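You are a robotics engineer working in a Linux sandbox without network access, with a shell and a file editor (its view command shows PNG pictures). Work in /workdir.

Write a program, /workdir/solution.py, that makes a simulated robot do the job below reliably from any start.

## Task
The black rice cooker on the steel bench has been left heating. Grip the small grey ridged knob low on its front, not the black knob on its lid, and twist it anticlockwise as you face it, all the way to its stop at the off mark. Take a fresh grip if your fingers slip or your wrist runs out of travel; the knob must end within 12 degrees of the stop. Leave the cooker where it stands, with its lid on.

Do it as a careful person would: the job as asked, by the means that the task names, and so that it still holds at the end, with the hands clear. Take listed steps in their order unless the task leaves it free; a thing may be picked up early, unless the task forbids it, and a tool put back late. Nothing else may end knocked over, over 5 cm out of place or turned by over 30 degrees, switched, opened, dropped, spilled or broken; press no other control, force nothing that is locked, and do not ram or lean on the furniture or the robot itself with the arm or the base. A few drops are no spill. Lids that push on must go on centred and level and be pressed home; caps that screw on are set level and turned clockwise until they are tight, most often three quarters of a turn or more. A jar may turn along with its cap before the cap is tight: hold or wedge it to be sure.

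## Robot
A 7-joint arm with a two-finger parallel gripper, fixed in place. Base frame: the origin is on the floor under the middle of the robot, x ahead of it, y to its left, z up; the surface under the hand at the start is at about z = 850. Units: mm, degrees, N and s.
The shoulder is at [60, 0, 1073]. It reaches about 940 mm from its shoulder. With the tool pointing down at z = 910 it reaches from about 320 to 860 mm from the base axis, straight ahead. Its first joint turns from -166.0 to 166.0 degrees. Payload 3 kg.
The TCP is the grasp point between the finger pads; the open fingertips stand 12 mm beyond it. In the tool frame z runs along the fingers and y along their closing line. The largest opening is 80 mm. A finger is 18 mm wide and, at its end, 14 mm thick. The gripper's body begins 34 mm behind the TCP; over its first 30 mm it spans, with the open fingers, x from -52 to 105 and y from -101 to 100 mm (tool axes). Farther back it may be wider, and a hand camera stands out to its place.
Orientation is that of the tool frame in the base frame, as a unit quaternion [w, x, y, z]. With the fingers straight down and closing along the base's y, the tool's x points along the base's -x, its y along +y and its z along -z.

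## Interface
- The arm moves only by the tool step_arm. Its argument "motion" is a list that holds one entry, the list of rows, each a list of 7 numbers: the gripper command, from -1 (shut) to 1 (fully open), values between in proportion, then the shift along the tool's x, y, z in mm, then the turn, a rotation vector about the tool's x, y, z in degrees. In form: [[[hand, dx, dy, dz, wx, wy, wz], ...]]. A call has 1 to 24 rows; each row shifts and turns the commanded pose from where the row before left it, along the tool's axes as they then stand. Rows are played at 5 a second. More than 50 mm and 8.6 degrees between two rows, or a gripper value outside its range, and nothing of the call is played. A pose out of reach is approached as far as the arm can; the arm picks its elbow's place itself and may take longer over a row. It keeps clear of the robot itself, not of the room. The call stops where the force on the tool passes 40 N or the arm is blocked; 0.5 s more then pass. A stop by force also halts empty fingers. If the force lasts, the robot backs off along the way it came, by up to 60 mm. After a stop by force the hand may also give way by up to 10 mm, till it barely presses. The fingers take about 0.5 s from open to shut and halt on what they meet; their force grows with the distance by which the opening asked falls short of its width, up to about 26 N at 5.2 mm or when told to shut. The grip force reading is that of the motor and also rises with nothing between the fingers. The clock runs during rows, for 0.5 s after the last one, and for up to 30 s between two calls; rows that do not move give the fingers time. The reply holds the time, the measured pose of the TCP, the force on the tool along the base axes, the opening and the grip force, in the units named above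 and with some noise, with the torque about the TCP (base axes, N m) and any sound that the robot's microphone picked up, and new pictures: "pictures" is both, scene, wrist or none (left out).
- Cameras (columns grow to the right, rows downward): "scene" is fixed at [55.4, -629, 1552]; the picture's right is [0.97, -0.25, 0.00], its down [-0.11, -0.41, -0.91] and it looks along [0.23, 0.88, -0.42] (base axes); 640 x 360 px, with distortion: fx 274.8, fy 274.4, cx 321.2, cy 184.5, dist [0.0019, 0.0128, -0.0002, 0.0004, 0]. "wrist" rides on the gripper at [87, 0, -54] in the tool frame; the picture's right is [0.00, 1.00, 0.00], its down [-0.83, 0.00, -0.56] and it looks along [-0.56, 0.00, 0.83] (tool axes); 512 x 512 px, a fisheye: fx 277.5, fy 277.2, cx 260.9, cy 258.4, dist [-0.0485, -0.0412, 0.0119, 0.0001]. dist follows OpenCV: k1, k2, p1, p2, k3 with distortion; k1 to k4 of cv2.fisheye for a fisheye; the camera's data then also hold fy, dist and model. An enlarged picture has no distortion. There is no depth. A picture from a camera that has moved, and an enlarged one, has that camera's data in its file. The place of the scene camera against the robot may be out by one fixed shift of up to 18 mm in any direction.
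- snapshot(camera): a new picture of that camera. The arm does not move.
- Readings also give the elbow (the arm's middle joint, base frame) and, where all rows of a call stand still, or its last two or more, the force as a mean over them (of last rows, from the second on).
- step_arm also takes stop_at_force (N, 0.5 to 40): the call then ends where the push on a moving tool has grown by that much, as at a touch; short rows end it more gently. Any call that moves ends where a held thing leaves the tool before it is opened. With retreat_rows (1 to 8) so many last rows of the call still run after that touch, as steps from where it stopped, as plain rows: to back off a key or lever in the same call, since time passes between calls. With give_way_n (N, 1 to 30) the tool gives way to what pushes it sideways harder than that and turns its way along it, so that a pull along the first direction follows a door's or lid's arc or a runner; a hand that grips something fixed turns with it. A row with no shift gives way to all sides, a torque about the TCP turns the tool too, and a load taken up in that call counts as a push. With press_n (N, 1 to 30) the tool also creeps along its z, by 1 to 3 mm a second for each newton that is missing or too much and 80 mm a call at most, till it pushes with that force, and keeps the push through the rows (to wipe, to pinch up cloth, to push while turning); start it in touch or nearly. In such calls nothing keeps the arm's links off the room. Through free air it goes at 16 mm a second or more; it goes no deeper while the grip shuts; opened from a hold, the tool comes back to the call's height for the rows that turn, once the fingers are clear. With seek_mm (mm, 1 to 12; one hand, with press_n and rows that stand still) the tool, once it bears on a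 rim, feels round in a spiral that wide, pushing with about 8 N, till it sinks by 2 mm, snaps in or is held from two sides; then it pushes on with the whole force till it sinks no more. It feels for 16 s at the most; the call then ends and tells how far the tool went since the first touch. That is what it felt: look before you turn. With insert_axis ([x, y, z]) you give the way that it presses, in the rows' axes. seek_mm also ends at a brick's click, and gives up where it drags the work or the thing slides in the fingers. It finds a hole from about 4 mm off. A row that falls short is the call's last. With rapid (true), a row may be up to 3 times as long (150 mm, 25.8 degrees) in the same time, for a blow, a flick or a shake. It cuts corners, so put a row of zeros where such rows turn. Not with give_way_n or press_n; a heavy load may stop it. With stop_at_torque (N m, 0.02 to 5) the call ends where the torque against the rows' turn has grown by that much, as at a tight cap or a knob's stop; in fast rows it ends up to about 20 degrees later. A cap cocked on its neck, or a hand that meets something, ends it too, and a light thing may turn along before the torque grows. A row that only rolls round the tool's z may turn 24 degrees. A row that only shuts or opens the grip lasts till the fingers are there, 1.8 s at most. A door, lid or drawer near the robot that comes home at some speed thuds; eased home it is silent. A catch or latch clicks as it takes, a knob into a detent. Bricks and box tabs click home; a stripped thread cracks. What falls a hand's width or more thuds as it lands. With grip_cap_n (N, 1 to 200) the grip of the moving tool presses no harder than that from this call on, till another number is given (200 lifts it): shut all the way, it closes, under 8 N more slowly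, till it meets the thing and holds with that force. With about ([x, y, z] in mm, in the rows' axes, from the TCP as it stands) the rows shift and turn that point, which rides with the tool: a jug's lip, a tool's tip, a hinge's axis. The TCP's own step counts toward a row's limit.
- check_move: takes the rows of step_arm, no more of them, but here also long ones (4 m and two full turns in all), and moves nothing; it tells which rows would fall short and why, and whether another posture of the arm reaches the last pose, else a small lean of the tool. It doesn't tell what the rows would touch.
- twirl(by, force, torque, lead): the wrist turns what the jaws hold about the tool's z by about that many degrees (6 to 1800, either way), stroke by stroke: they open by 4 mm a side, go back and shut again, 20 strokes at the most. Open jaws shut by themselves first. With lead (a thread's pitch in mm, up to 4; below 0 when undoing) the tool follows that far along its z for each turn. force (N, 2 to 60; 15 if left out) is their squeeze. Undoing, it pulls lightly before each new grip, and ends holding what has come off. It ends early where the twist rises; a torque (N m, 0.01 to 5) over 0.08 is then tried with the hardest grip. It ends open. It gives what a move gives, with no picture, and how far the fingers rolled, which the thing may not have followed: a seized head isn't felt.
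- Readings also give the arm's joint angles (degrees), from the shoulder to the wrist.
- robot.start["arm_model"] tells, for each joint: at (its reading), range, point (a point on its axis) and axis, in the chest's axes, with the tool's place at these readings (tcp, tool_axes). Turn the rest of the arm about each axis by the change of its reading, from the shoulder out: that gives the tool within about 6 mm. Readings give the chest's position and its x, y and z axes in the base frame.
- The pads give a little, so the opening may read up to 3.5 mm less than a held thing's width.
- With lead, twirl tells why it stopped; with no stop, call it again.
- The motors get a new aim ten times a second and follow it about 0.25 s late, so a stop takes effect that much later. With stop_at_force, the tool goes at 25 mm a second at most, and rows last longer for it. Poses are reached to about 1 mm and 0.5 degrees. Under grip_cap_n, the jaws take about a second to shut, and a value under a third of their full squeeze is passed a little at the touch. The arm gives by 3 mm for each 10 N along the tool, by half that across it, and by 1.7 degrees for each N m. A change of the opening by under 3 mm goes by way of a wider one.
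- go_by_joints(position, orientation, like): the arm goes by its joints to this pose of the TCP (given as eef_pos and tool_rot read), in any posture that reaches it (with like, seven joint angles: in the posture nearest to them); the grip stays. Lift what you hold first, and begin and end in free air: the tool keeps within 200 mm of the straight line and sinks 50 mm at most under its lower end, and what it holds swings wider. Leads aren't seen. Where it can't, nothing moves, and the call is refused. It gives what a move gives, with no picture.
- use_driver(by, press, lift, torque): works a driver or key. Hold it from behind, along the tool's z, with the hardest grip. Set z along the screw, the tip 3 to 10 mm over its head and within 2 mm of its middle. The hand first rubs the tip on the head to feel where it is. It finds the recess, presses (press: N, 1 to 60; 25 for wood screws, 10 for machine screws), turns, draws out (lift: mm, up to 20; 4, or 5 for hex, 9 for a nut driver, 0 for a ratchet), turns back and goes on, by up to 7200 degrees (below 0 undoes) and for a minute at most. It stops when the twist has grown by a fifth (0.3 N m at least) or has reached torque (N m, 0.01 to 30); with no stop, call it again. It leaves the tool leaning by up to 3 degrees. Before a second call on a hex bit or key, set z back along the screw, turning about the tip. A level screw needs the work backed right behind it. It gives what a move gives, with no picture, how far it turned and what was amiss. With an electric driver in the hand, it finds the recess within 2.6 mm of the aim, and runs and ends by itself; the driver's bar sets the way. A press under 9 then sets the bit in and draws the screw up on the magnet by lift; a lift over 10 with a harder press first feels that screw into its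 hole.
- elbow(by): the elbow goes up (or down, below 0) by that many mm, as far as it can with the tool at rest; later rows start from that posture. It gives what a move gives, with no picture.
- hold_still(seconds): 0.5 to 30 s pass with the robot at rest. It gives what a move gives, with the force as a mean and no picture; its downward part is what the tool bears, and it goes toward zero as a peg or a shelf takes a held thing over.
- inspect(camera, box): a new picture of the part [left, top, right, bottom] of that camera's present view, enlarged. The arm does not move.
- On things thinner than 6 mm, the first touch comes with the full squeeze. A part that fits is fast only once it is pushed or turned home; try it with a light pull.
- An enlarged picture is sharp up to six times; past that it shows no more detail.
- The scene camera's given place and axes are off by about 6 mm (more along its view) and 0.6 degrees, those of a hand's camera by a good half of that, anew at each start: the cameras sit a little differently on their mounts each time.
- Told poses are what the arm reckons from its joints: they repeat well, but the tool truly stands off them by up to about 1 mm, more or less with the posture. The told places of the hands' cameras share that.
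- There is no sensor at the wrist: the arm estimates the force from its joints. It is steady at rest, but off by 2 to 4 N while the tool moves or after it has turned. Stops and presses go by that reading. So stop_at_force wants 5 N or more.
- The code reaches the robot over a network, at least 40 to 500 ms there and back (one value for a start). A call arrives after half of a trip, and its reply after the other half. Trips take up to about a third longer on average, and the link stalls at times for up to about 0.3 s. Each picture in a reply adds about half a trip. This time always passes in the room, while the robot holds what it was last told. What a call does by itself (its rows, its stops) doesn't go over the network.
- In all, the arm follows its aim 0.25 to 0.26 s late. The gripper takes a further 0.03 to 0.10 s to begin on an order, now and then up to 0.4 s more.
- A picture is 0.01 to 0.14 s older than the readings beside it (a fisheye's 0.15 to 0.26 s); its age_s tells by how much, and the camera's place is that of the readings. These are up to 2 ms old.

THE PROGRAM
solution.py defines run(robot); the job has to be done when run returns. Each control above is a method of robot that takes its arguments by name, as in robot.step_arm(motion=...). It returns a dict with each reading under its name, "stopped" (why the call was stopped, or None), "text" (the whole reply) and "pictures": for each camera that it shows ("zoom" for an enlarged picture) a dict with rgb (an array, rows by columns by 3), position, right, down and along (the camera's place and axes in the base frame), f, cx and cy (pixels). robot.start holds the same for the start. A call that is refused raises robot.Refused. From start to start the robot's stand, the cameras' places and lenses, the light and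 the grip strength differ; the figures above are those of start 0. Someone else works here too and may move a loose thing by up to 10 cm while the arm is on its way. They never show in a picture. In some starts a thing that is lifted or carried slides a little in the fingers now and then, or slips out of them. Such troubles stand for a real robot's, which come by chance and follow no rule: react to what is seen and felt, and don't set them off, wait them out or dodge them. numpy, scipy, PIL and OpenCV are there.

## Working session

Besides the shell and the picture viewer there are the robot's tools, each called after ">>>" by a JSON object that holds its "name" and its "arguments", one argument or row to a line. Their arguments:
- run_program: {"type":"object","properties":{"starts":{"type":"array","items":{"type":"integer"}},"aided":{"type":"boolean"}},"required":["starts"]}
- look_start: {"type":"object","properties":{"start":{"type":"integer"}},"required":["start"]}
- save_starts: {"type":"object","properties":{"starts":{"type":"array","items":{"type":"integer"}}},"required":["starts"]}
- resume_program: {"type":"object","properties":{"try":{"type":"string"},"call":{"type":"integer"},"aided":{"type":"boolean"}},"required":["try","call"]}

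Start 0 reads:
time: 0.0
eef_pos: [425.2, 295.7, 1088.8]
tool_rot: [0.0, 0.0, 1.0, 0.0]
contact_force: [0.0, 0.0, 0.0]
moment: [0.0, 0.0, 0.0]
gripper_width: 79.9
finger_force: 0.1
joint angles: [37.3, -14.1, 1.6, 131.6, 0.4, 62.5, 38.7]
elbow: [61.0, 4.1, 1400.0]
chest position: [0.1, -0.0, 1073.2]
chest axes: [[1.0, -0.0002, 0.0], [0.0002, 1.0, 0.0], [0.0, 0.0, 1.0]]
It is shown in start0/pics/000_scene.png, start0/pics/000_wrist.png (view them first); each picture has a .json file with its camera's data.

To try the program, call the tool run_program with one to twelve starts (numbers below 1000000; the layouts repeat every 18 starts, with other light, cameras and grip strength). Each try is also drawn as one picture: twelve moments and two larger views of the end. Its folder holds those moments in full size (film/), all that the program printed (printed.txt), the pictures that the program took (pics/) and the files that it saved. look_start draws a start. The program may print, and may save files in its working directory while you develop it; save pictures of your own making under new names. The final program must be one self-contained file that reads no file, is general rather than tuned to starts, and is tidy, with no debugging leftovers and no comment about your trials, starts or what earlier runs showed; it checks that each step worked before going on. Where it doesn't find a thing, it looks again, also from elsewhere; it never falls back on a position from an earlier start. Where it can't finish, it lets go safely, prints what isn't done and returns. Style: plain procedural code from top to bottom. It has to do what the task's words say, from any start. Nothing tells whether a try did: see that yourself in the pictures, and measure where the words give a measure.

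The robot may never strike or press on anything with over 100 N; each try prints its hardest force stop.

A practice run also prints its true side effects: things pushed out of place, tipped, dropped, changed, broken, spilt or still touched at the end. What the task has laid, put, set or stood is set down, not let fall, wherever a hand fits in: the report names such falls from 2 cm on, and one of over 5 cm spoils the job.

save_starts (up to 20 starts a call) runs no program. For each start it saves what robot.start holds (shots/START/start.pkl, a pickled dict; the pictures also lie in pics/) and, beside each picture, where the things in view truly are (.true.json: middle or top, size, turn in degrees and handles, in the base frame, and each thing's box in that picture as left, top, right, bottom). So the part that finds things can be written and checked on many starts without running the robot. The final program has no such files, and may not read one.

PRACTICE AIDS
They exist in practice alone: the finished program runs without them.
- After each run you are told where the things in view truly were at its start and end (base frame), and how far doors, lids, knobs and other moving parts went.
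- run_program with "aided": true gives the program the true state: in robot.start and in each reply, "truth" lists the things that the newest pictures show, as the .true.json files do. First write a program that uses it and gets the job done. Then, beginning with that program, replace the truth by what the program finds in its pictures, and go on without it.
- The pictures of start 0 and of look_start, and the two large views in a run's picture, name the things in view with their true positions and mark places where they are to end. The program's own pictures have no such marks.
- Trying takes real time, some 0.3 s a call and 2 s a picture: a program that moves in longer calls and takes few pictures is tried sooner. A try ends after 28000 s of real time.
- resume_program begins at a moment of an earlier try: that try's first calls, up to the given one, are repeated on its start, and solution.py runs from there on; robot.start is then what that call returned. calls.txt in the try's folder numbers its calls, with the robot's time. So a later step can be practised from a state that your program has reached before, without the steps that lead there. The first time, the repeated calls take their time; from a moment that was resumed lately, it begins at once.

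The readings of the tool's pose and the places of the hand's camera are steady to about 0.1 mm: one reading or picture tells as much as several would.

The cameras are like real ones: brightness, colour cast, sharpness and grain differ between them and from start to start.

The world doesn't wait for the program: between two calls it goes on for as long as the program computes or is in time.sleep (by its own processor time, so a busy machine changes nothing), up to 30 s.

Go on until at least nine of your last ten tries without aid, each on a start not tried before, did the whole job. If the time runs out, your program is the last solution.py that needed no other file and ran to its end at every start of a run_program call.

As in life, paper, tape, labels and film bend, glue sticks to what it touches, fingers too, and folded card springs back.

View /workdir/start0/pics/000_scene.png

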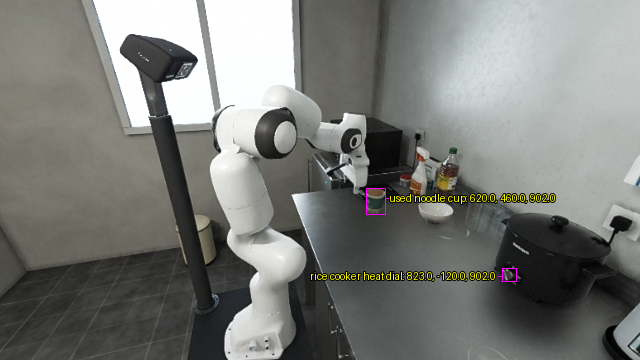

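View /workdir/start0/pics/000_wrist.png

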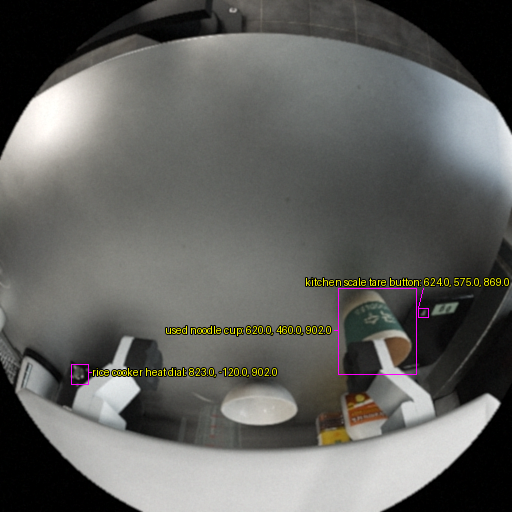

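```bash
cd /workdir; ls -laR . | head -50; cat start0/pics/*.json; nproc; python -c "import cv2,sys,scipy;print(cv2.__version__,sys.version,scipy.__version__)"
```

```text
.:
total 16
drwxr-xr-x  4 agent agent 4096 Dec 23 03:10 .
drwxr-xr-x 22 root  root  4096 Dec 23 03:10 ..
drwxr-xr-x  2 agent agent 4096 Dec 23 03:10 pics
drwxr-xr-x  3 agent agent 4096 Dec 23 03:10 start0

./pics:
total 8
drwxr-xr-x 2 agent agent 4096 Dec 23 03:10 .
drwxr-xr-x 4 agent agent 4096 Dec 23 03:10 ..

./start0:
total 12
drwxr-xr-x 3 agent agent 4096 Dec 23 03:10 .
drwxr-xr-x 4 agent agent 4096 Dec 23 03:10 ..
drwxr-xr-x 2 agent agent 4096 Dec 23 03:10 pics

./start0/pics:
total 628
drwxr-xr-x 2 agent agent   4096 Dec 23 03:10 .
drwxr-xr-x 3 agent agent   4096 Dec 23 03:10 ..
-rw-r--r-- 1 agent agent    273 Jan  1  1970 000_scene.json
-rw-r--r-- 1 agent agent 288257 Jan  1  1970 000_scene.png
-rw-r--r-- 1 agent agent    268 Jan  1  1970 000_wrist.json
-rw-r--r-- 1 agent agent 332745 Jan  1  1970 000_wrist.png
{"position": [55.4, -629.0, 1552.0], "right": [0.9673, -0.2535, 0.0], "down": [-0.107, -0.4084, -0.9065], "along": [0.2298, 0.8769, -0.4222], "f": 274.8, "cx": 321.2, "cy": 184.5, "fy": 274.4, "dist": [0.0019, 0.0128, -0.0002, 0.0004, 0], "model": "radial", "age_s": 0.135}{"position": [338.8, 296.1, 1141.6], "right": [0.001, 1.0, -0.0], "down": [0.8276, -0.0008, 0.5614], "along": [0.5614, -0.0006, -0.8276], "f": 277.5, "cx": 260.9, "cy": 258.4, "fy": 277.2, "dist": [-0.0485, -0.0412, 0.0119, 0.0001], "model": "fisheye", "age_s": 0.225}2
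4.12.0 3.13.15 (main, Aug  5 2026, 12:25:43) [GCC 15.3.0] 1.16.1
```

>>> {"name": "save_starts", "arguments": {
  "starts": [0,1,2,3,4,5,6,7,8,9,10,11,12,13,14,15,16,17]
}}

```text
shots/0: start.pkl, pics/000_scene.true.json, pics/000_wrist.true.json
shots/1: start.pkl, pics/000_scene.true.json, pics/000_wrist.true.json
shots/2: start.pkl, pics/000_scene.true.json, pics/000_wrist.true.json
shots/3: start.pkl, pics/000_scene.true.json, pics/000_wrist.true.json
shots/4: start.pkl, pics/000_scene.true.json, pics/000_wrist.true.json
shots/5: start.pkl, pics/000_scene.true.json, pics/000_wrist.true.json
shots/6: start.pkl, pics/000_scene.true.json, pics/000_wrist.true.json
shots/7: start.pkl, pics/000_scene.true.json, pics/000_wrist.true.json
shots/8: start.pkl, pics/000_scene.true.json, pics/000_wrist.true.json
shots/9: start.pkl, pics/000_scene.true.json, pics/000_wrist.true.json
shots/10: start.pkl, pics/000_scene.true.json, pics/000_wrist.true.json
shots/11: start.pkl, pics/000_scene.true.json, pics/000_wrist.true.json
shots/12: start.pkl, pics/000_scene.true.json, pics/000_wrist.true.json
shots/13: start.pkl, pics/000_scene.true.json, pics/000_wrist.true.json
shots/14: start.pkl, pics/000_scene.true.json, pics/000_wrist.true.json
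shots/15: start.pkl, pics/000_scene.true.json, pics/000_wrist.true.json
shots/16: start.pkl, pics/000_scene.true.json, pics/000_wrist.true.json
shots/17: start.pkl, pics/000_scene.true.json, pics/000_wrist.true.json
```

```bash
cd /workdir; ls shots/0 shots/0/pics; cat shots/0/pics/*.true.json; python -c "
import pickle
d=pickle.load(open('shots/0/start.pkl','rb'))
for k,v in d.items():
    if k!='pictures': print(k,repr(v))
for k,v in d['pictures'].items(): print(k,{a:(b if a!='rgb' else b.shape) for a,b in v.items()})
import json
for s in range(18):
    d=pickle.load(open(f'shots/{s}/start.pkl','rb'))
    print(s,d['eef_pos'],d['tool_rot'],d['chest position'],d['pictures']['scene']['position'],d['pictures']['scene']['along'],d['pictures']['scene']['f'])
    for c in ['scene','wrist']:
        t=json.load(open(f'shots/{s}/pics/000_{c}.true.json'))
        print('   ',c,[x for x in (t if isinstance(t,list) else t.get('things',t)) if 'cooker' in str(x)])
"
```

```text
shots/0:
pics
start.pkl

shots/0/pics:
000_scene.json
000_scene.png
000_scene.true.json
000_wrist.json
000_wrist.png
000_wrist.true.json
{"time_s": 0.0, "things": [{"name": "rice cooker heat dial", "centre": [823.0, -120.0, 902.0], "handles": [[824.0, -120.0, 902.0]], "moves": "turns", "axis": [-1.0, 0.0, 0.0], "pivot": [833.0, -120.0, 902.0], "now": 70.0, "shut_open": [210.0, 0.0], "box": [502, 268, 516, 281]}, {"name": "used noodle cup", "centre": [620.0, 460.0, 902.0], "size": [92.0, 90.0, 103.0], "yaw": -90.0, "tilt": 0, "foot_top_z": [850.0, 953.0], "box": [366, 188, 385, 214]}, {"name": "kitchen scale tare button", "centre": [624.0, 575.0, 869.0], "handles": [[624.0, 575.0, 871.0]], "moves": "slides", "axis": [0.0, 0.0, -1.0], "now": -0.0, "shut_open": [0.0, 2.0]}]}{"time_s": 0.0, "things": [{"name":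 "rice cooker heat dial", "centre": [823.0, -120.0, 902.0], "handles": [[824.0, -120.0, 902.0]], "moves": "turns", "axis": [-1.0, 0.0, 0.0], "pivot": [833.0, -120.0, 902.0], "now": 70.0, "shut_open": [210.0, 0.0], "box": [71, 364, 88, 384]}, {"name": "used noodle cup", "centre": [620.0, 460.0, 902.0], "size": [92.0, 90.0, 103.0], "yaw": -90.0, "tilt": 0, "foot_top_z": [850.0, 953.0], "box": [338, 288, 416, 374]}, {"name": "kitchen scale tare button", "centre": [624.0, 575.0, 869.0], "handles": [[624.0, 575.0, 871.0]], "moves": "slides", "axis": [0.0, 0.0, -1.0], "now": -0.0, "shut_open": [0.0, 2.0], "box": [418, 308, 428, 317]}]}stopped None
text 'time: 0.0\neef_pos: [425.2, 295.7, 1088.8]\ntool_rot: [0.0, 0.0, 1.0, 0.0]\ncontact_force: [0.0, 0.0, 0.0]\nmoment: [0.0, 0.0, 0.0]\ngripper_width: 79.9\nfinger_force: 0.1\njoint angles: [37.3, -14.1, 1.6, 131.6, 0.4, 62.5, 38.7]\nelbow: [61.0, 4.1, 1400.0]\nchest position: [0.1, -0.0, 1073.2]\nchest axes: [[1.0, -0.0002, 0.0], [0.0002, 1.0, 0.0], [0.0, 0.0, 1.0]]'
time 0.0
eef_pos [425.2, 295.7, 1088.8]
tool_rot [0.0, 0.0, 1.0, 0.0]
contact_force [0.0, 0.0, 0.0]
moment [0.0, 0.0, 0.0]
gripper_width 79.9
finger_force 0.1
joint angles [37.3, -14.1, 1.6, 131.6, 0.4, 62.5, 38.7]
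elbow [61.0, 4.1, 1400.0]
chest position [0.1, -0.0, 1073.2]
chest axes [[1.0, -0.0002, 0.0], [0.0002, 1.0, 0.0], [0.0, 0.0, 1.0]]
arm_model {'at': [37.33, -14.1, 1.57, 131.56, 0.43, 62.52, 38.67], 'range': [[-164.0, 164.0], [-99.0, 99.0], [-164.0, 164.0], [6.0, 174.0], [-164.0, 164.0], [-33.0, 179.0], [-209.0, 119.0]], 'point': [[60.0, 0.0, 0.0], [60.0, 0.0, 0.0], [-1.2, -46.7, 306.5], [61.0, 3.6, 326.6], [356.4, 240.7, 222.7], [356.4, 240.7, 222.7], [425.2, 295.6, 115.7]], 'axis': [[0.0, 0.0, 1.0], [-0.6064, 0.7952, 0.0], [-0.1937, -0.1477, 0.9699], [-0.6273, 0.7788, -0.0067], [0.6929, 0.5542, -0.4612], [-0.6246, 0.781, 0.0], [0.0002, 0.0001, -1.0]], 'slides': [False, False, False, False, False, False, False], 'tcp': [425.2, 295.6, 15.7], 'tool_axes': [[-1.0, 0.0003, -0.0002], [0.0003, 1.0, 0.0001], [0.0002, 0.0001, -1.0]]}
scene {'position': array([  55.4, -629. , 1552. ]), 'right': array([ 0.9673, -0.2535,  0.    ]), 'down': array([-0.107 , -0.4084, -0.9065]), 'along': array([ 0.2298,  0.8769, -0.4222]), 'f': 274.8, 'cx': 321.2, 'cy': 184.5, 'fy': 274.4, 'dist': array([ 0.0019,  0.0128, -0.0002,  0.0004,  0.    ]), 'model': 'radial', 'age_s': 0.135, 'rgb': (360, 640, 3)}
wrist {'position': array([ 338.8,  296.1, 1141.6]), 'right': array([ 0.001,  1.   , -0.   ]), 'down': array([ 8.276e-01, -8.000e-04,  5.614e-01]), 'along': array([ 5.614e-01, -6.000e-04, -8.276e-01]), 'f': 277.5, 'cx': 260.9, 'cy': 258.4, 'fy': 277.2, 'dist': array([-0.0485, -0.0412,  0.0119,  0.0001]), 'model': 'fisheye', 'age_s': 0.225, 'rgb': (512, 512, 3)}
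0 [425.2, 295.7, 1088.8] [0.0, 0.0, 1.0, 0.0] [0.1, -0.0, 1073.2] [  55.4 -629.  1552. ] [ 0.2298  0.8769 -0.4222] 274.8
    scene [{'name': 'rice cooker heat dial', 'centre': [823.0, -120.0, 902.0], 'handles': [[824.0, -120.0, 902.0]], 'moves': 'turns', 'axis': [-1.0, 0.0, 0.0], 'pivot': [833.0, -120.0, 902.0], 'now': 70.0, 'shut_open': [210.0, 0.0], 'box': [502, 268, 516, 281]}]
    wrist [{'name': 'rice cooker heat dial', 'centre': [823.0, -120.0, 902.0], 'handles': [[824.0, -120.0, 902.0]], 'moves': 'turns', 'axis': [-1.0, 0.0, 0.0], 'pivot': [833.0, -120.0, 902.0], 'now': 70.0, 'shut_open': [210.0, 0.0], 'box': [71, 364, 88, 384]}]
1 [150.7, 349.5, 1040.4] [0.0, 0.0, 1.0, 0.0] [-0.2, -0.1, 1073.0] [ 408.9 -481.3 1390. ] [ 0.3722  0.7815 -0.5007] 269.5
    scene [{'name': 'rice cooker heat dial', 'centre': [737.0, 497.0, 902.0], 'handles': [[738.0, 498.0, 902.0]], 'moves': 'turns', 'axis': [-0.71, -0.71, 0.0], 'pivot': [745.0, 504.0, 902.0], 'now': 70.0, 'shut_open': [210.0, 0.0], 'box': [285, 156, 294, 165]}]
    wrist [{'name': 'rice cooker heat dial', 'centre': [737.0, 497.0, 902.0], 'handles': [[738.0, 498.0, 902.0]], 'moves': 'turns', 'axis': [-0.71, -0.71, 0.0], 'pivot': [745.0, 504.0, 902.0], 'now': 70.0, 'shut_open': [210.0, 0.0], 'box': [311, 437, 329, 450]}]
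2 [333.4, 316.7, 1134.9] [0.0, 0.0, 1.0, 0.001] [-0.0, 0.0, 1073.0] [  71.4  504.8 1392.7] [ 0.8989  0.2034 -0.388 ] 232.6
    scene [{'name': 'rice cooker heat dial', 'centre': [737.0, 426.0, 902.0], 'handles': [[738.0, 428.0, 902.0]], 'moves': 'turns', 'axis': [-0.71, -0.71, 0.0], 'pivot': [744.0, 434.0, 902.0], 'now': 70.0, 'shut_open': [210.0, 0.0], 'box': [386, 238, 396, 249]}]
    wrist [{'name': 'rice cooker heat dial', 'centre': [737.0, 426.0, 902.0], 'handles': [[738.0, 428.0, 902.0]], 'moves': 'turns', 'axis': [-0.71, -0.71, 0.0], 'pivot': [744.0, 434.0, 902.0], 'now': 70.0, 'shut_open': [210.0, 0.0], 'box': [303, 370, 323, 388]}]
3 [550.8, -3.1, 1122.1] [0.0, -0.001, 1.0, 0.0] [0.2, 0.0, 1072.9] [ 242.6  497.6 1394.7] [ 0.9458 -0.1    -0.3089] 233.4
    scene [{'name': 'rice cooker heat dial', 'centre': [702.0, 462.0, 902.0], 'handles': [[703.0, 463.0, 902.0]], 'moves': 'turns', 'axis': [-0.71, -0.71, 0.0], 'pivot': [709.0, 469.0, 902.0], 'now': 70.0, 'shut_open': [210.0, 0.0], 'box': [307, 299, 321, 315]}]
    wrist [{'name': 'rice cooker heat dial', 'centre': [702.0, 462.0, 902.0], 'handles': [[703.0, 463.0, 902.0]], 'moves': 'turns', 'axis': [-0.71, -0.71, 0.0], 'pivot': [709.0, 469.0, 902.0], 'now': 70.0, 'shut_open': [210.0, 0.0], 'box': [490, 273, 505, 292]}]
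4 [536.4, -130.0, 1063.2] [0.0, 0.0, 1.0, 0.0] [0.2, -0.1, 1072.9] [  57.8 -482.2 1548.2] [ 0.3255  0.7461 -0.5808] 307.0
    scene [{'name': 'rice cooker heat dial', 'centre': [823.0, -120.0, 902.0], 'handles': [[824.0, -120.0, 902.0]], 'moves': 'turns', 'axis': [-1.0, 0.0, 0.0], 'pivot': [833.0, -120.0, 902.0], 'now': 70.0, 'shut_open': [210.0, 0.0], 'box': [511, 238, 525, 252]}, {'name': 'rice cooker lid', 'centre': [953.0, -120.0, 1065.0], 'size': [240.0, 236.0, 63.0], 'yaw': -90.0, 'tilt': 0, 'foot_top_z': [1033.0, 1096.0], 'handles': [[953.0, -120.0, 1088.0]], 'box': [518, 169, 633, 226]}, {'name': 'rice cooker', 'centre': [953.0, -120.0, 945.0], 'size': [300.0, 236.0, 190.0], 'yaw': -90.0, 'tilt': 0, 'foot_top_z': [850.0, 1040.0], 'handles': [[953.0, -260.0, 1002.0], [953.0, 20.0, 1002.0]], 'box': [508, 175, 639, 275]}]
    wrist [{'name': 'rice cooker heat dial', 'centre': [823.0, -120.0, 902.0], 'handles': [[824.0, -120.0, 902.0]], 'moves': 'turns', 'axis': [-1.0, 0.0, 0.0], 'pivot': [833.0, -120.0, 902.0], 'now': 70.0, 'shut_open': [210.0, 0.0], 'box': [258, 373, 282, 397]}, {'name': 'rice cooker lid', 'centre': [953.0, -120.0, 1065.0], 'size': [240.0, 236.0, 63.0], 'yaw': -90.0, 'tilt': 0, 'foot_top_z': [1033.0, 1096.0], 'handles': [[953.0, -120.0, 1088.0]]}, {'name': 'rice cooker', 'centre': [953.0, -120.0, 945.0], 'size': [300.0, 236.0, 190.0], 'yaw': -90.0, 'tilt': 0, 'foot_top_z': [850.0, 1040.0], 'handles': [[953.0, -260.0, 1002.0], [953.0, 20.0, 1002.0]], 'box': [166, 363, 373, 452]}]
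5 [403.2, 76.6, 1124.8] [0.0, -0.001, 1.0, 0.0] [0.0, 0.1, 1072.9] [ 224.   480.8 1388.5] [ 0.1688 -0.8066 -0.5665] 203.4
    scene [{'name': 'rice cooker heat dial', 'centre': [737.0, 497.0, 902.0], 'handles': [[738.0, 498.0, 902.0]], 'moves': 'turns', 'axis': [-0.71, -0.71, 0.0], 'pivot': [745.0, 504.0, 902.0], 'now': 70.0, 'shut_open': [210.0, 0.0]}]
    wrist [{'name': 'rice cooker heat dial', 'centre': [737.0, 497.0, 902.0], 'handles': [[738.0, 498.0, 902.0]], 'moves': 'turns', 'axis': [-0.71, -0.71, 0.0], 'pivot': [745.0, 504.0, 902.0], 'now': 70.0, 'shut_open': [210.0, 0.0], 'box': [436, 336, 454, 355]}]
6 [482.5, 210.6, 1064.5] [0.0, 0.0, 1.0, 0.0] [0.0, 0.0, 1072.9] [  55.3 -626.9 1404.4] [0.2253 0.9691 0.1001] 254.9
    scene [{'name': 'rice cooker heat dial', 'centre': [737.0, 426.0, 902.0], 'handles': [[738.0, 427.0, 902.0]], 'moves': 'turns', 'axis': [-0.71, -0.71, 0.0], 'pivot': [745.0, 433.0, 902.0], 'now': 70.0, 'shut_open': [210.0, 0.0], 'box': [416, 315, 424, 324]}]
    wrist [{'name': 'rice cooker heat dial', 'centre': [737.0, 426.0, 902.0], 'handles': [[738.0, 427.0, 902.0]], 'moves': 'turns', 'axis': [-0.71, -0.71, 0.0], 'pivot': [745.0, 433.0, 902.0], 'now': 70.0, 'shut_open': [210.0, 0.0]}]
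7 [434.4, -49.4, 1111.8] [0.0, -0.002, 1.0, -0.001] [-0.0, -0.1, 1073.0] [ 230.8  483.  1389.2] [ 0.4513 -0.713  -0.5367] 266.9
    scene [{'name': 'rice cooker heat dial', 'centre': [702.0, 462.0, 902.0], 'handles': [[703.0, 463.0, 902.0]], 'moves': 'turns', 'axis': [-0.71, -0.71, 0.0], 'pivot': [709.0, 469.0, 902.0], 'now': 70.0, 'shut_open': [210.0, 0.0], 'box': [98, 328, 126, 351]}]
    wrist [{'name': 'rice cooker heat dial', 'centre': [702.0, 462.0, 902.0], 'handles': [[703.0, 463.0, 902.0]], 'moves': 'turns', 'axis': [-0.71, -0.71, 0.0], 'pivot': [709.0, 469.0, 902.0], 'now': 70.0, 'shut_open': [210.0, 0.0], 'box': [480, 313, 495, 332]}]
8 [452.3, -189.3, 1086.6] [-0.001, 0.001, 1.0, 0.001] [0.0, -0.1, 1073.1] [ 233.4 -484.7 1389.6] [ 0.5632  0.6423 -0.5199] 267.2
    scene [{'name': 'rice cooker heat dial', 'centre': [823.0, -120.0, 902.0], 'handles': [[824.0, -120.0, 902.0]], 'moves': 'turns', 'axis': [-1.0, 0.0, 0.0], 'pivot': [833.0, -120.0, 902.0], 'now': 70.0, 'shut_open': [210.0, 0.0], 'box': [382, 197, 395, 209]}]
    wrist [{'name': 'rice cooker heat dial', 'centre': [823.0, -120.0, 902.0], 'handles': [[824.0, -120.0, 902.0]], 'moves': 'turns', 'axis': [-1.0, 0.0, 0.0], 'pivot': [833.0, -120.0, 902.0], 'now': 70.0, 'shut_open': [210.0, 0.0], 'box': [287, 380, 307, 401]}]
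9 [403.9, 316.9, 1077.3] [0.0, -0.001, 1.0, 0.0] [-0.2, -0.1, 1073.0] [  69.5  504.4 1549.1] [ 0.8201  0.1823 -0.5424] 248.6
    scene [{'name': 'rice cooker heat dial', 'centre': [737.0, 497.0, 902.0], 'handles': [[738.0, 498.0, 902.0]], 'moves': 'turns', 'axis': [-0.71, -0.71, 0.0], 'pivot': [745.0, 504.0, 902.0], 'now': 70.0, 'shut_open': [210.0, 0.0], 'box': [358, 231, 368, 241]}]
    wrist [{'name': 'rice cooker heat dial', 'centre': [737.0, 497.0, 902.0], 'handles': [[738.0, 498.0, 902.0]], 'moves': 'turns', 'axis': [-0.71, -0.71, 0.0], 'pivot': [745.0, 504.0, 902.0], 'now': 70.0, 'shut_open': [210.0, 0.0], 'box': [351, 372, 372, 393]}]
10 [524.0, -104.1, 1103.5] [0.0, 0.0, 1.0, 0.0] [-0.0, -0.0, 1073.1] [  55.7  628.6 1393.2] [ 0.242  -0.897  -0.3699] 251.9
    scene [{'name': 'rice cooker heat dial', 'centre': [737.0, 426.0, 902.0], 'handles': [[738.0, 428.0, 902.0]], 'moves': 'turns', 'axis': [-0.71, -0.71, 0.0], 'pivot': [744.0, 434.0, 902.0], 'now': 70.0, 'shut_open': [210.0, 0.0], 'box': [6, 329, 36, 351]}]
    wrist [{'name': 'rice cooker heat dial', 'centre': [737.0, 426.0, 902.0], 'handles': [[738.0, 428.0, 902.0]], 'moves': 'turns', 'axis': [-0.71, -0.71, 0.0], 'pivot': [744.0, 434.0, 902.0], 'now': 70.0, 'shut_open': [210.0, 0.0], 'box': [495, 299, 509, 318]}]
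11 [132.5, 368.5, 1127.6] [0.0, 0.0, 1.0, 0.0] [0.0, 0.1, 1073.0] [ 409.7 -632.3 1549.2] [ 0.4055  0.7398 -0.5369] 285.4
    scene [{'name': 'rice cooker heat dial', 'centre': [702.0, 462.0, 902.0], 'handles': [[703.0, 463.0, 902.0]], 'moves': 'turns', 'axis': [-0.71, -0.71, 0.0], 'pivot': [709.0, 469.0, 902.0], 'now': 70.0, 'shut_open': [210.0, 0.0], 'box': [257, 170, 265, 180]}]
    wrist [{'name': 'rice cooker heat dial', 'centre': [702.0, 462.0, 902.0], 'handles': [[703.0, 463.0, 902.0]], 'moves': 'turns', 'axis': [-0.71, -0.71, 0.0], 'pivot': [709.0, 469.0, 902.0], 'now': 70.0, 'shut_open': [210.0, 0.0], 'box': [288, 407, 304, 421]}]
12 [410.2, 348.5, 1141.7] [-0.001, 0.0, 1.0, 0.001] [-0.0, -0.2, 1073.0] [  60.6 -488.2 1544.2] [ 0.4462  0.4964 -0.7447] 228.4
    scene [{'name': 'rice cooker heat dial', 'centre': [737.0, 497.0, 902.0], 'handles': [[738.0, 498.0, 902.0]], 'moves': 'turns', 'axis': [-0.71, -0.71, 0.0], 'pivot': [745.0, 504.0, 902.0], 'now': 70.0, 'shut_open': [210.0, 0.0], 'box': [291, 100, 297, 107]}]
    wrist [{'name': 'rice cooker heat dial', 'centre': [737.0, 497.0, 902.0], 'handles': [[738.0, 498.0, 902.0]], 'moves': 'turns', 'axis': [-0.71, -0.71, 0.0], 'pivot': [745.0, 504.0, 902.0], 'now': 70.0, 'shut_open': [210.0, 0.0], 'box': [330, 346, 352, 366]}]
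13 [144.7, 476.3, 1132.8] [-0.001, 0.001, 1.0, 0.0] [0.1, 0.1, 1073.1] [ 397.6  646.8 1538.5] [-0.1034 -0.1337 -0.9856] 241.9
    scene [{'name': 'rice cooker heat dial', 'centre': [737.0, 426.0, 902.0], 'handles': [[738.0, 427.0, 902.0]], 'moves': 'turns', 'axis': [-0.71, -0.71, 0.0], 'pivot': [745.0, 433.0, 902.0], 'now': 70.0, 'shut_open': [210.0, 0.0], 'box': [154, 227, 170, 239]}]
    wrist [{'name': 'rice cooker heat dial', 'centre': [737.0, 426.0, 902.0], 'handles': [[738.0, 427.0, 902.0]], 'moves': 'turns', 'axis': [-0.71, -0.71, 0.0], 'pivot': [745.0, 433.0, 902.0], 'now': 70.0, 'shut_open': [210.0, 0.0], 'box': [233, 410, 248, 422]}]
14 [150.1, 446.3, 1061.9] [0.0, -0.001, 1.0, 0.0] [-0.1, -0.0, 1073.2] [ 411.7 -485.1 1547.4] [ 0.4876  0.6229 -0.6117] 233.2
    scene [{'name': 'rice cooker heat dial', 'centre': [702.0, 462.0, 902.0], 'handles': [[703.0, 463.0, 902.0]], 'moves': 'turns', 'axis': [-0.71, -0.71, 0.0], 'pivot': [709.0, 469.0, 902.0], 'now': 70.0, 'shut_open': [210.0, 0.0], 'box': [243, 170, 251, 177]}]
    wrist [{'name': 'rice cooker heat dial', 'centre': [702.0, 462.0, 902.0], 'handles': [[703.0, 463.0, 902.0]], 'moves': 'turns', 'axis': [-0.71, -0.71, 0.0], 'pivot': [709.0, 469.0, 902.0], 'now': 70.0, 'shut_open': [210.0, 0.0], 'box': [261, 428, 276, 441]}]
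15 [466.3, 82.7, 1140.8] [0.001, -0.001, 1.0, 0.0] [0.1, 0.0, 1072.9] [ 224.   635.7 1543.4] [ 0.1692 -0.6015 -0.7807] 277.7
    scene [{'name': 'rice cooker heat dial', 'centre': [737.0, 426.0, 902.0], 'handles': [[738.0, 427.0, 902.0]], 'moves': 'turns', 'axis': [-0.71, -0.71, 0.0], 'pivot': [745.0, 433.0, 902.0], 'now': 70.0, 'shut_open': [210.0, 0.0], 'box': [140, 236, 156, 249]}]
    wrist [{'name': 'rice cooker heat dial', 'centre': [737.0, 426.0, 902.0], 'handles': [[738.0, 427.0, 902.0]], 'moves': 'turns', 'axis': [-0.71, -0.71, 0.0], 'pivot': [745.0, 433.0, 902.0], 'now': 70.0, 'shut_open': [210.0, 0.0], 'box': [425, 316, 445, 336]}]
16 [113.2, 530.9, 1097.6] [0.0, -0.002, 1.0, 0.001] [0.0, 0.2, 1073.0] [ 411.9 -479.7 1558.5] [ 0.5008  0.8537 -0.1429] 224.4
    scene [{'name': 'rice cooker heat dial', 'centre': [702.0, 462.0, 902.0], 'handles': [[703.0, 463.0, 902.0]], 'moves': 'turns', 'axis': [-0.71, -0.71, 0.0], 'pivot': [709.0, 469.0, 902.0], 'now': 70.0, 'shut_open': [210.0, 0.0], 'box': [266, 290, 275, 299]}]
    wrist [{'name': 'rice cooker heat dial', 'centre': [702.0, 462.0, 902.0], 'handles': [[703.0, 463.0, 902.0]], 'moves': 'turns', 'axis': [-0.71, -0.71, 0.0], 'pivot': [709.0, 469.0, 902.0], 'now': 70.0, 'shut_open': [210.0, 0.0], 'box': [224, 420, 239, 433]}]
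17 [166.2, 518.8, 1101.0] [0.001, -0.002, 1.0, 0.0] [-0.1, 0.1, 1073.0] [  52.6  635.7 1383. ] [ 0.1094 -0.6002 -0.7923] 251.2
    scene [{'name': 'rice cooker heat dial', 'centre': [702.0, 462.0, 902.0], 'handles': [[703.0, 463.0, 902.0]], 'moves': 'turns', 'axis': [-0.71, -0.71, 0.0], 'pivot': [709.0, 469.0, 902.0], 'now': 70.0, 'shut_open': [210.0, 0.0], 'box': [33, 210, 60, 227]}]
    wrist [{'name': 'rice cooker heat dial', 'centre': [702.0, 462.0, 902.0], 'handles': [[703.0, 463.0, 902.0]], 'moves': 'turns', 'axis': [-0.71, -0.71, 0.0], 'pivot': [709.0, 469.0, 902.0], 'now': 70.0, 'shut_open': [210.0, 0.0], 'box': [228, 409, 243, 423]}]
```

```bash
cd /workdir; mkdir -p dev; cat > dev/mont.py <<'E'
import pickle,numpy as np,cv2
for cam,cols in (('scene',3),('wrist',3)):
  for part in range(2):
    ims=[]
    for s in range(part*9,part*9+9):
        d=pickle.load(open(f'shots/{s}/start.pkl','rb'))
        im=d['pictures'][cam]['rgb'][...,::-1].copy()
        cv2.putText(im,str(s),(5,20),0,0.7,(0,255,255),2)
        ims.append(im)
    cv2.imwrite(f'dev/m_{cam}{part}.png',np.vstack([np.hstack(ims[i:i+3]) for i in range(0,9,3)]))
E
python dev/mont.py
```

```text
(no output)
```

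View /workdir/dev/m_scene0.png

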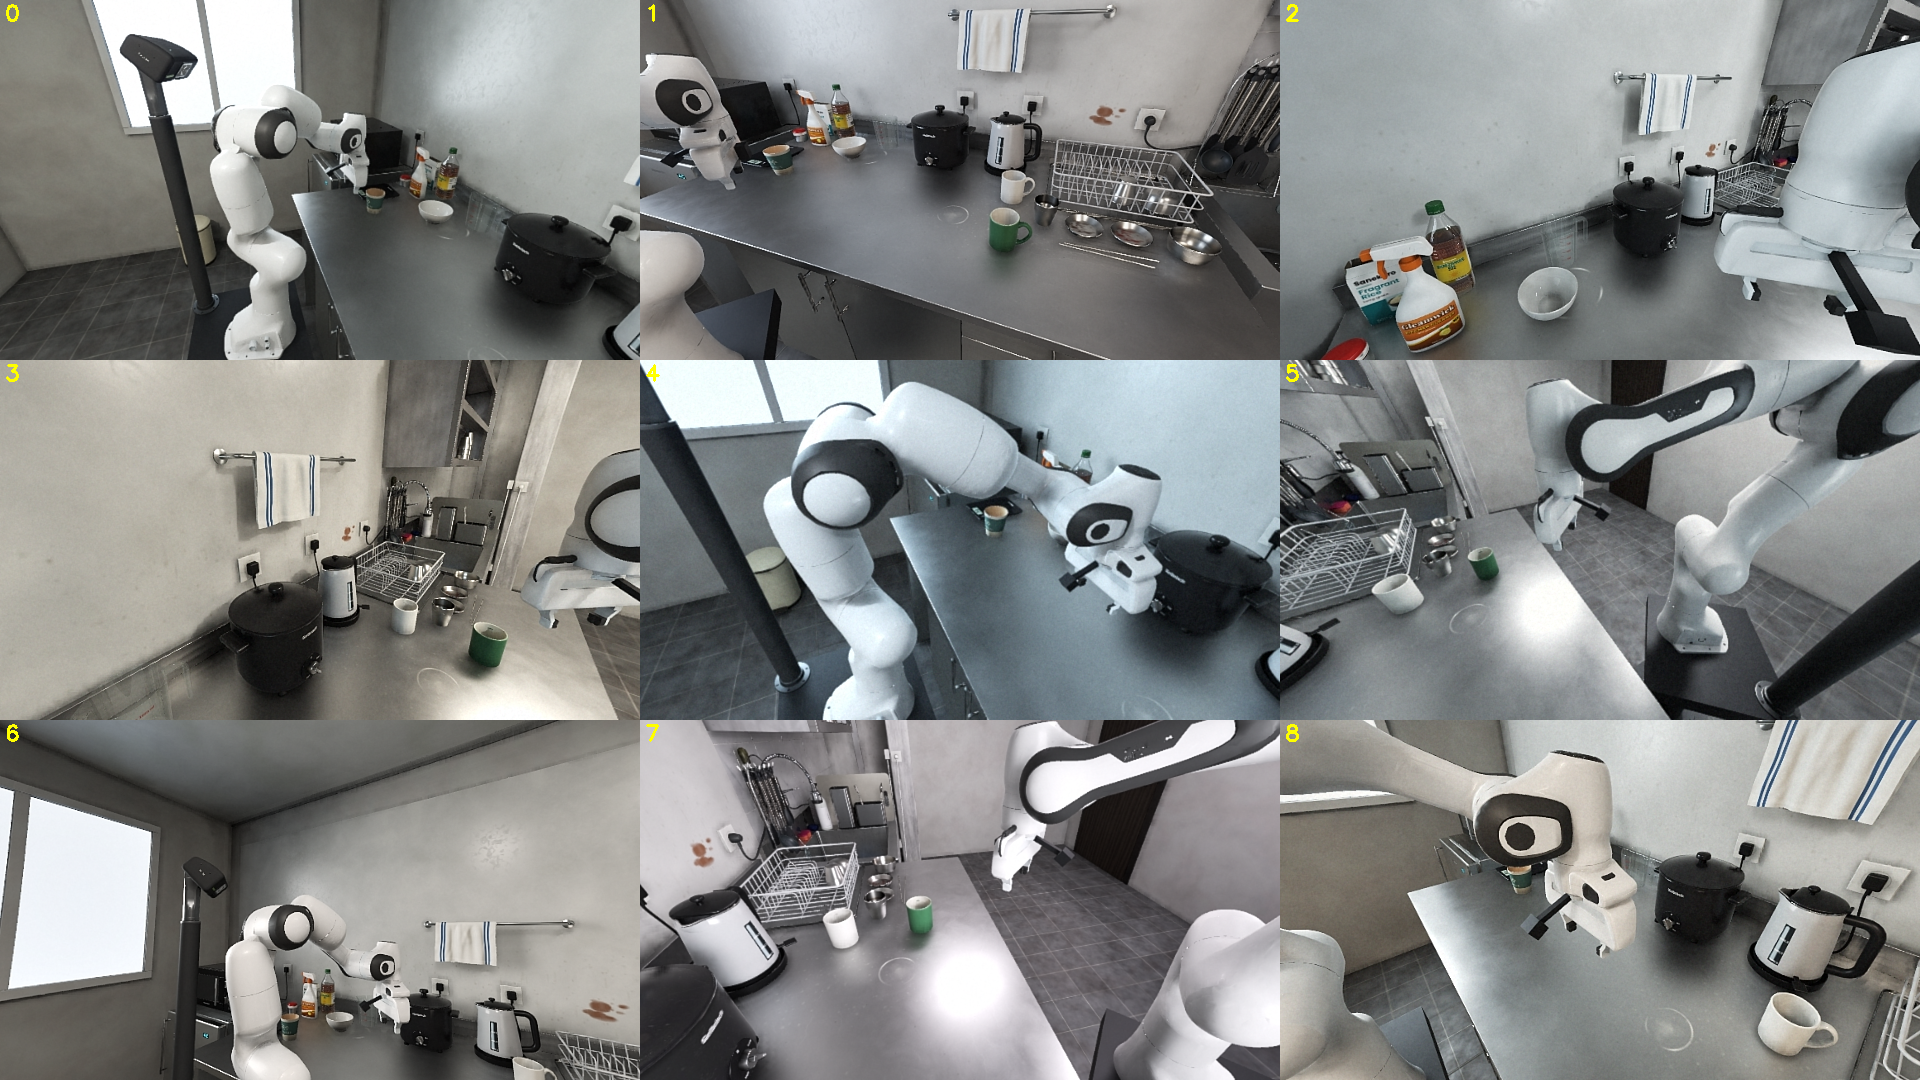

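View /workdir/dev/m_scene1.png

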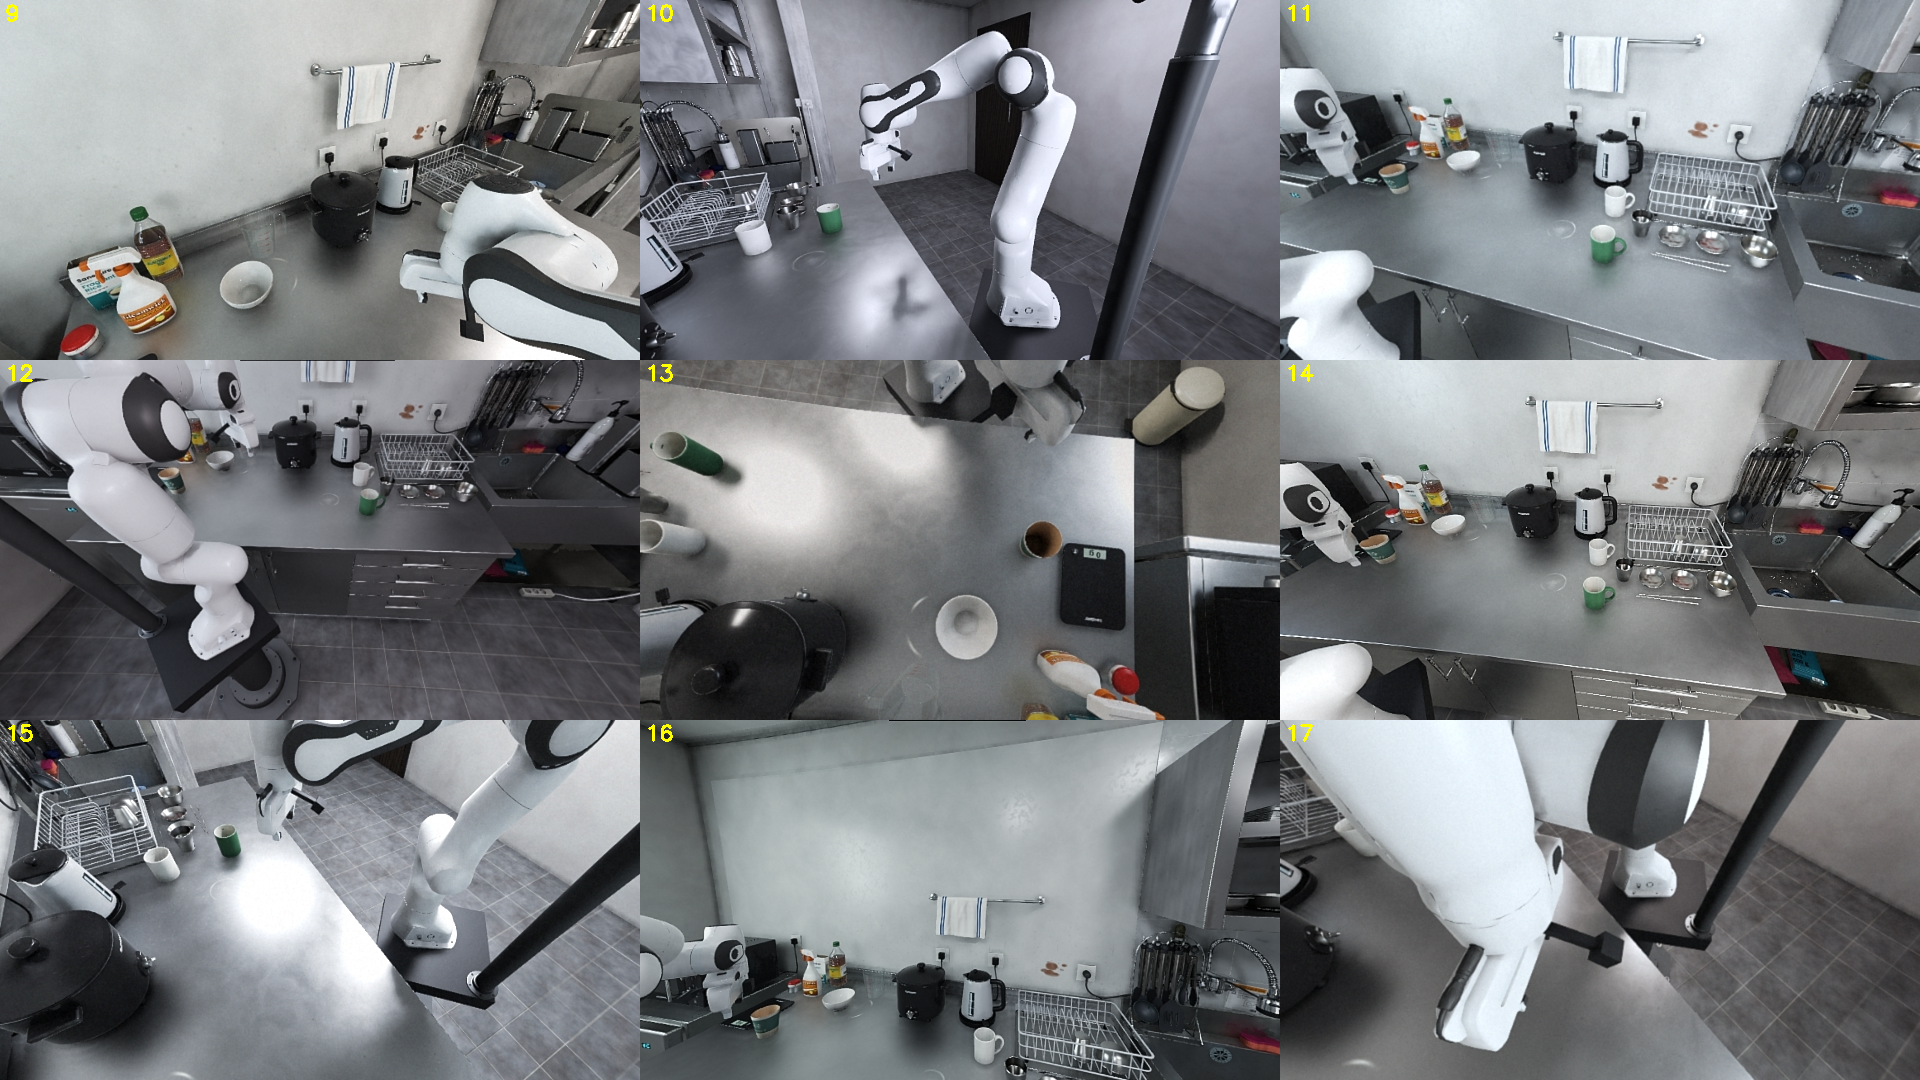

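View /workdir/dev/m_wrist0.png

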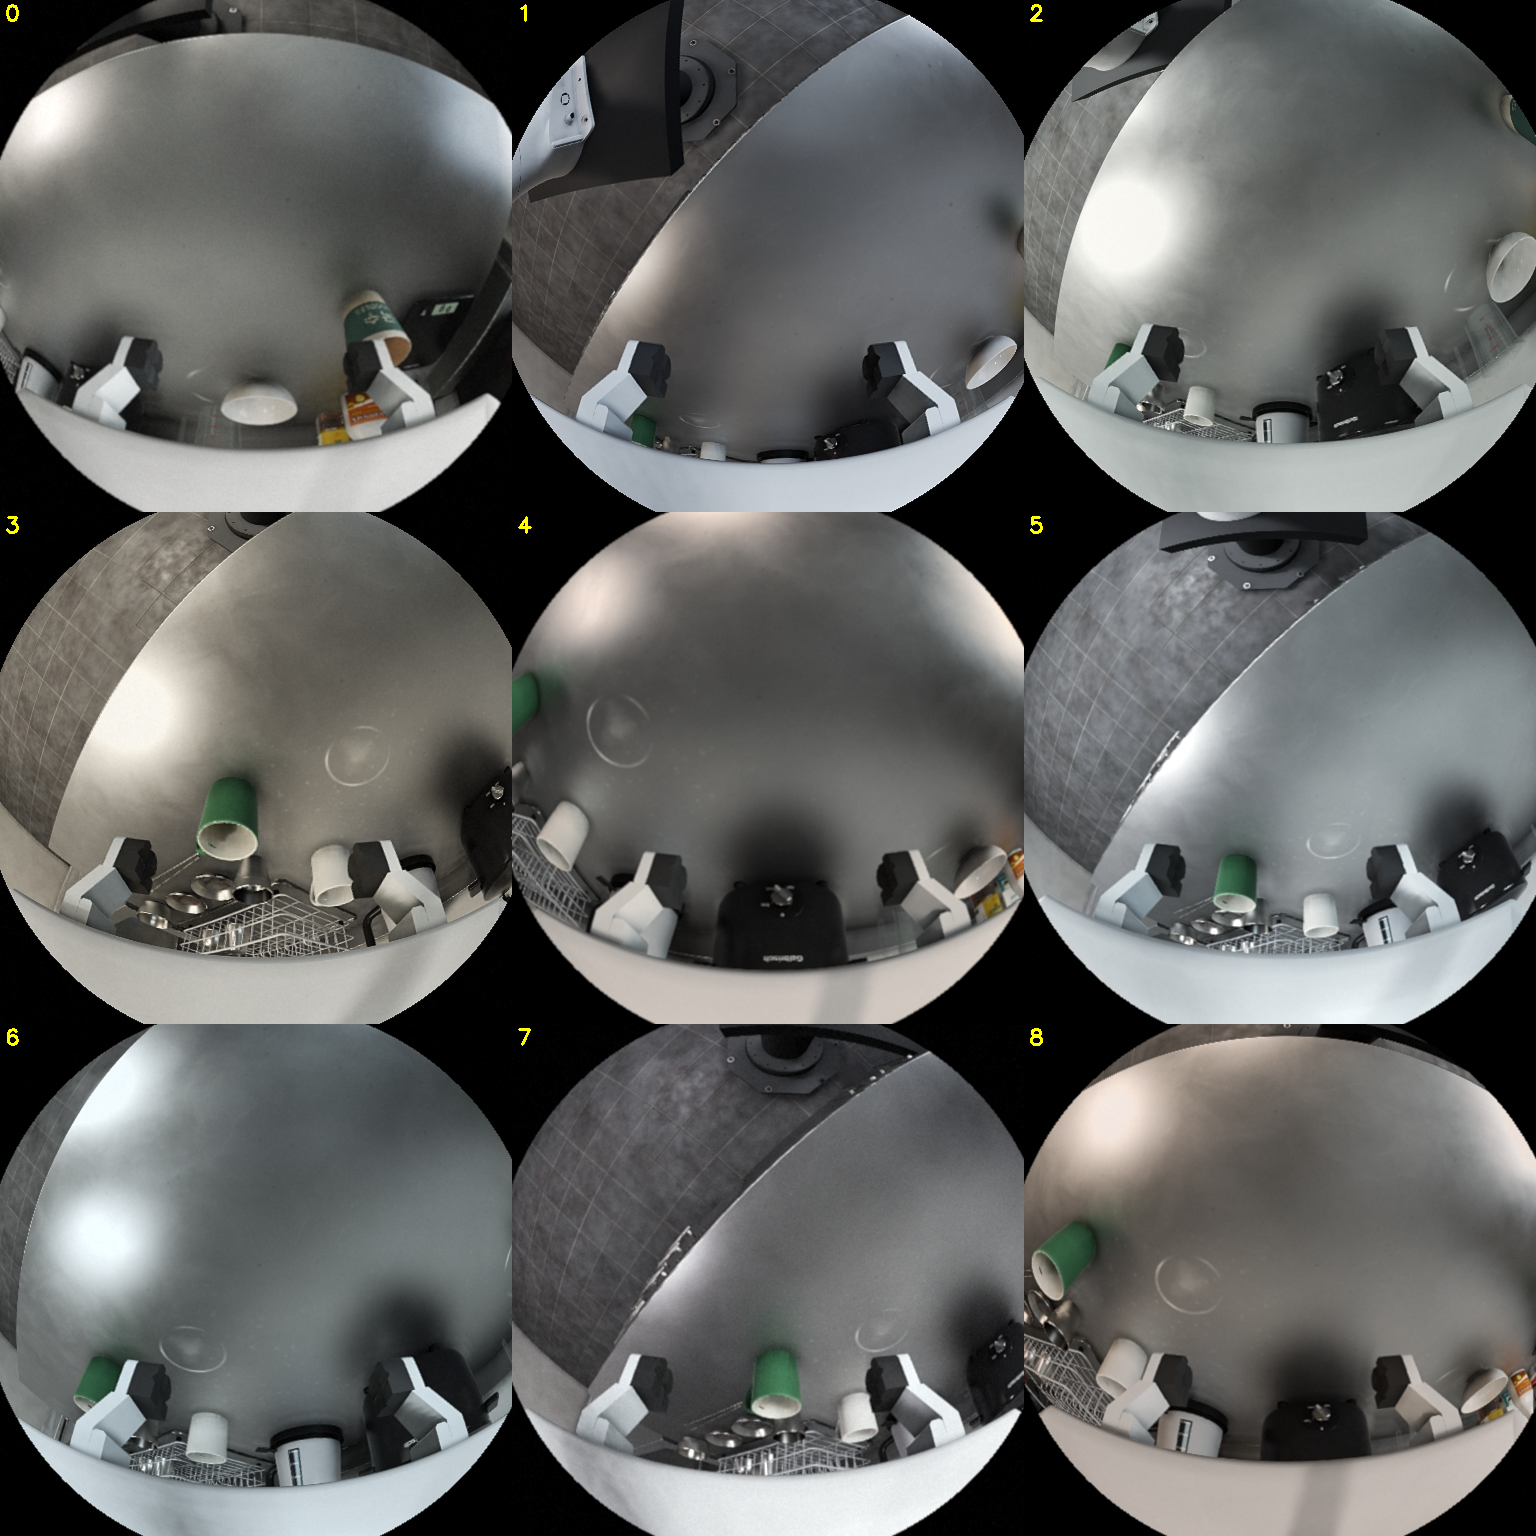

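```bash
cd /workdir; cat > dev/common.py <<'E'
import numpy as np, cv2, pickle
from scipy.spatial.transform import Rotation as Rot
UP=np.array([0,0,1.])
def pose(r):
    w,x,y,z=r['tool_rot']
    return np.array(r['eef_pos'],float),Rot.from_quat([x,y,z,w]).as_matrix()
def tool_axes(n,alpha,phi=0):
    a=np.radians(alpha)
    z=-n*np.cos(a)-UP*np.sin(a); x=n*np.sin(a)-UP*np.cos(a)
    R=np.column_stack([x,np.cross(z,x),z])
    return Rot.from_rotvec(n*np.radians(phi)).as_matrix()@R
def rows_to(p0,R0,p1,R1,g,mm=40,deg=8):
    rv=Rot.from_matrix(R0.T@R1).as_rotvec()
    k=int(max(1,np.ceil(np.linalg.norm(p1-p0)/mm),np.ceil(np.degrees(np.linalg.norm(rv))/deg)))
    out=[]
    for i in range(k):
        R=R0@Rot.from_rotvec(rv*i/k).as_matrix()
        out.append([g,*(R.T@(p1-p0)/k).tolist(),*np.degrees(rv/k).tolist()])
    return out
def move(robot,r,p,R,g=1,mm=40,deg=8,**kw):
    rows=rows_to(*pose(r),p,R,g,mm,deg)
    while len(rows)>24:
        r=robot.step_arm(motion=[rows[:24]]); rows=rows[24:]
    return robot.step_arm(motion=[rows],**kw)
def dial(r):
    for t in r.get('truth',[]):
        if 'dial' in t['name']: return t
E
cat dev/common.py > solution.py; cat >> solution.py <<'E'
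def run(robot):
    r=robot.start
    print(r['truth'])
    t=dial(r); K=np.array(t['centre']); n=np.array(t['axis']); n/=np.linalg.norm(n)
    keep=[]
    for back,up,al,yaw in ((150,120,55,0),(60,20,55,0),(60,20,55,35),(60,70,60,0)):
        m=Rot.from_rotvec(UP*np.radians(-yaw)).apply(n)
        r=move(robot,r,K+m*back+UP*up,tool_axes(m,al),pictures='both')
        print(r['text'])
        c=r['pictures']['wrist']
        d=K-c['position']; v=np.array([[[d@c['right'],d@c['down'],d@c['along']]]])
        uv=cv2.fisheye.projectPoints(v,np.zeros(3),np.zeros(3),np.array([[c['f'],0,c['cx']],[0,c['fy'],c['cy']],[0,0,1]]),np.array(c['dist']))[0].ravel()
        h=60
        z=robot.inspect(camera='wrist',box=[int(uv[0]-h),int(uv[1]-h),int(uv[0]+h),int(uv[1]+h)])
        print(z['text'],{k:(v if k!='rgb' else v.shape) for k,v in z['pictures']['zoom'].items()}, list(z))
E
```

```text
(no output)
```

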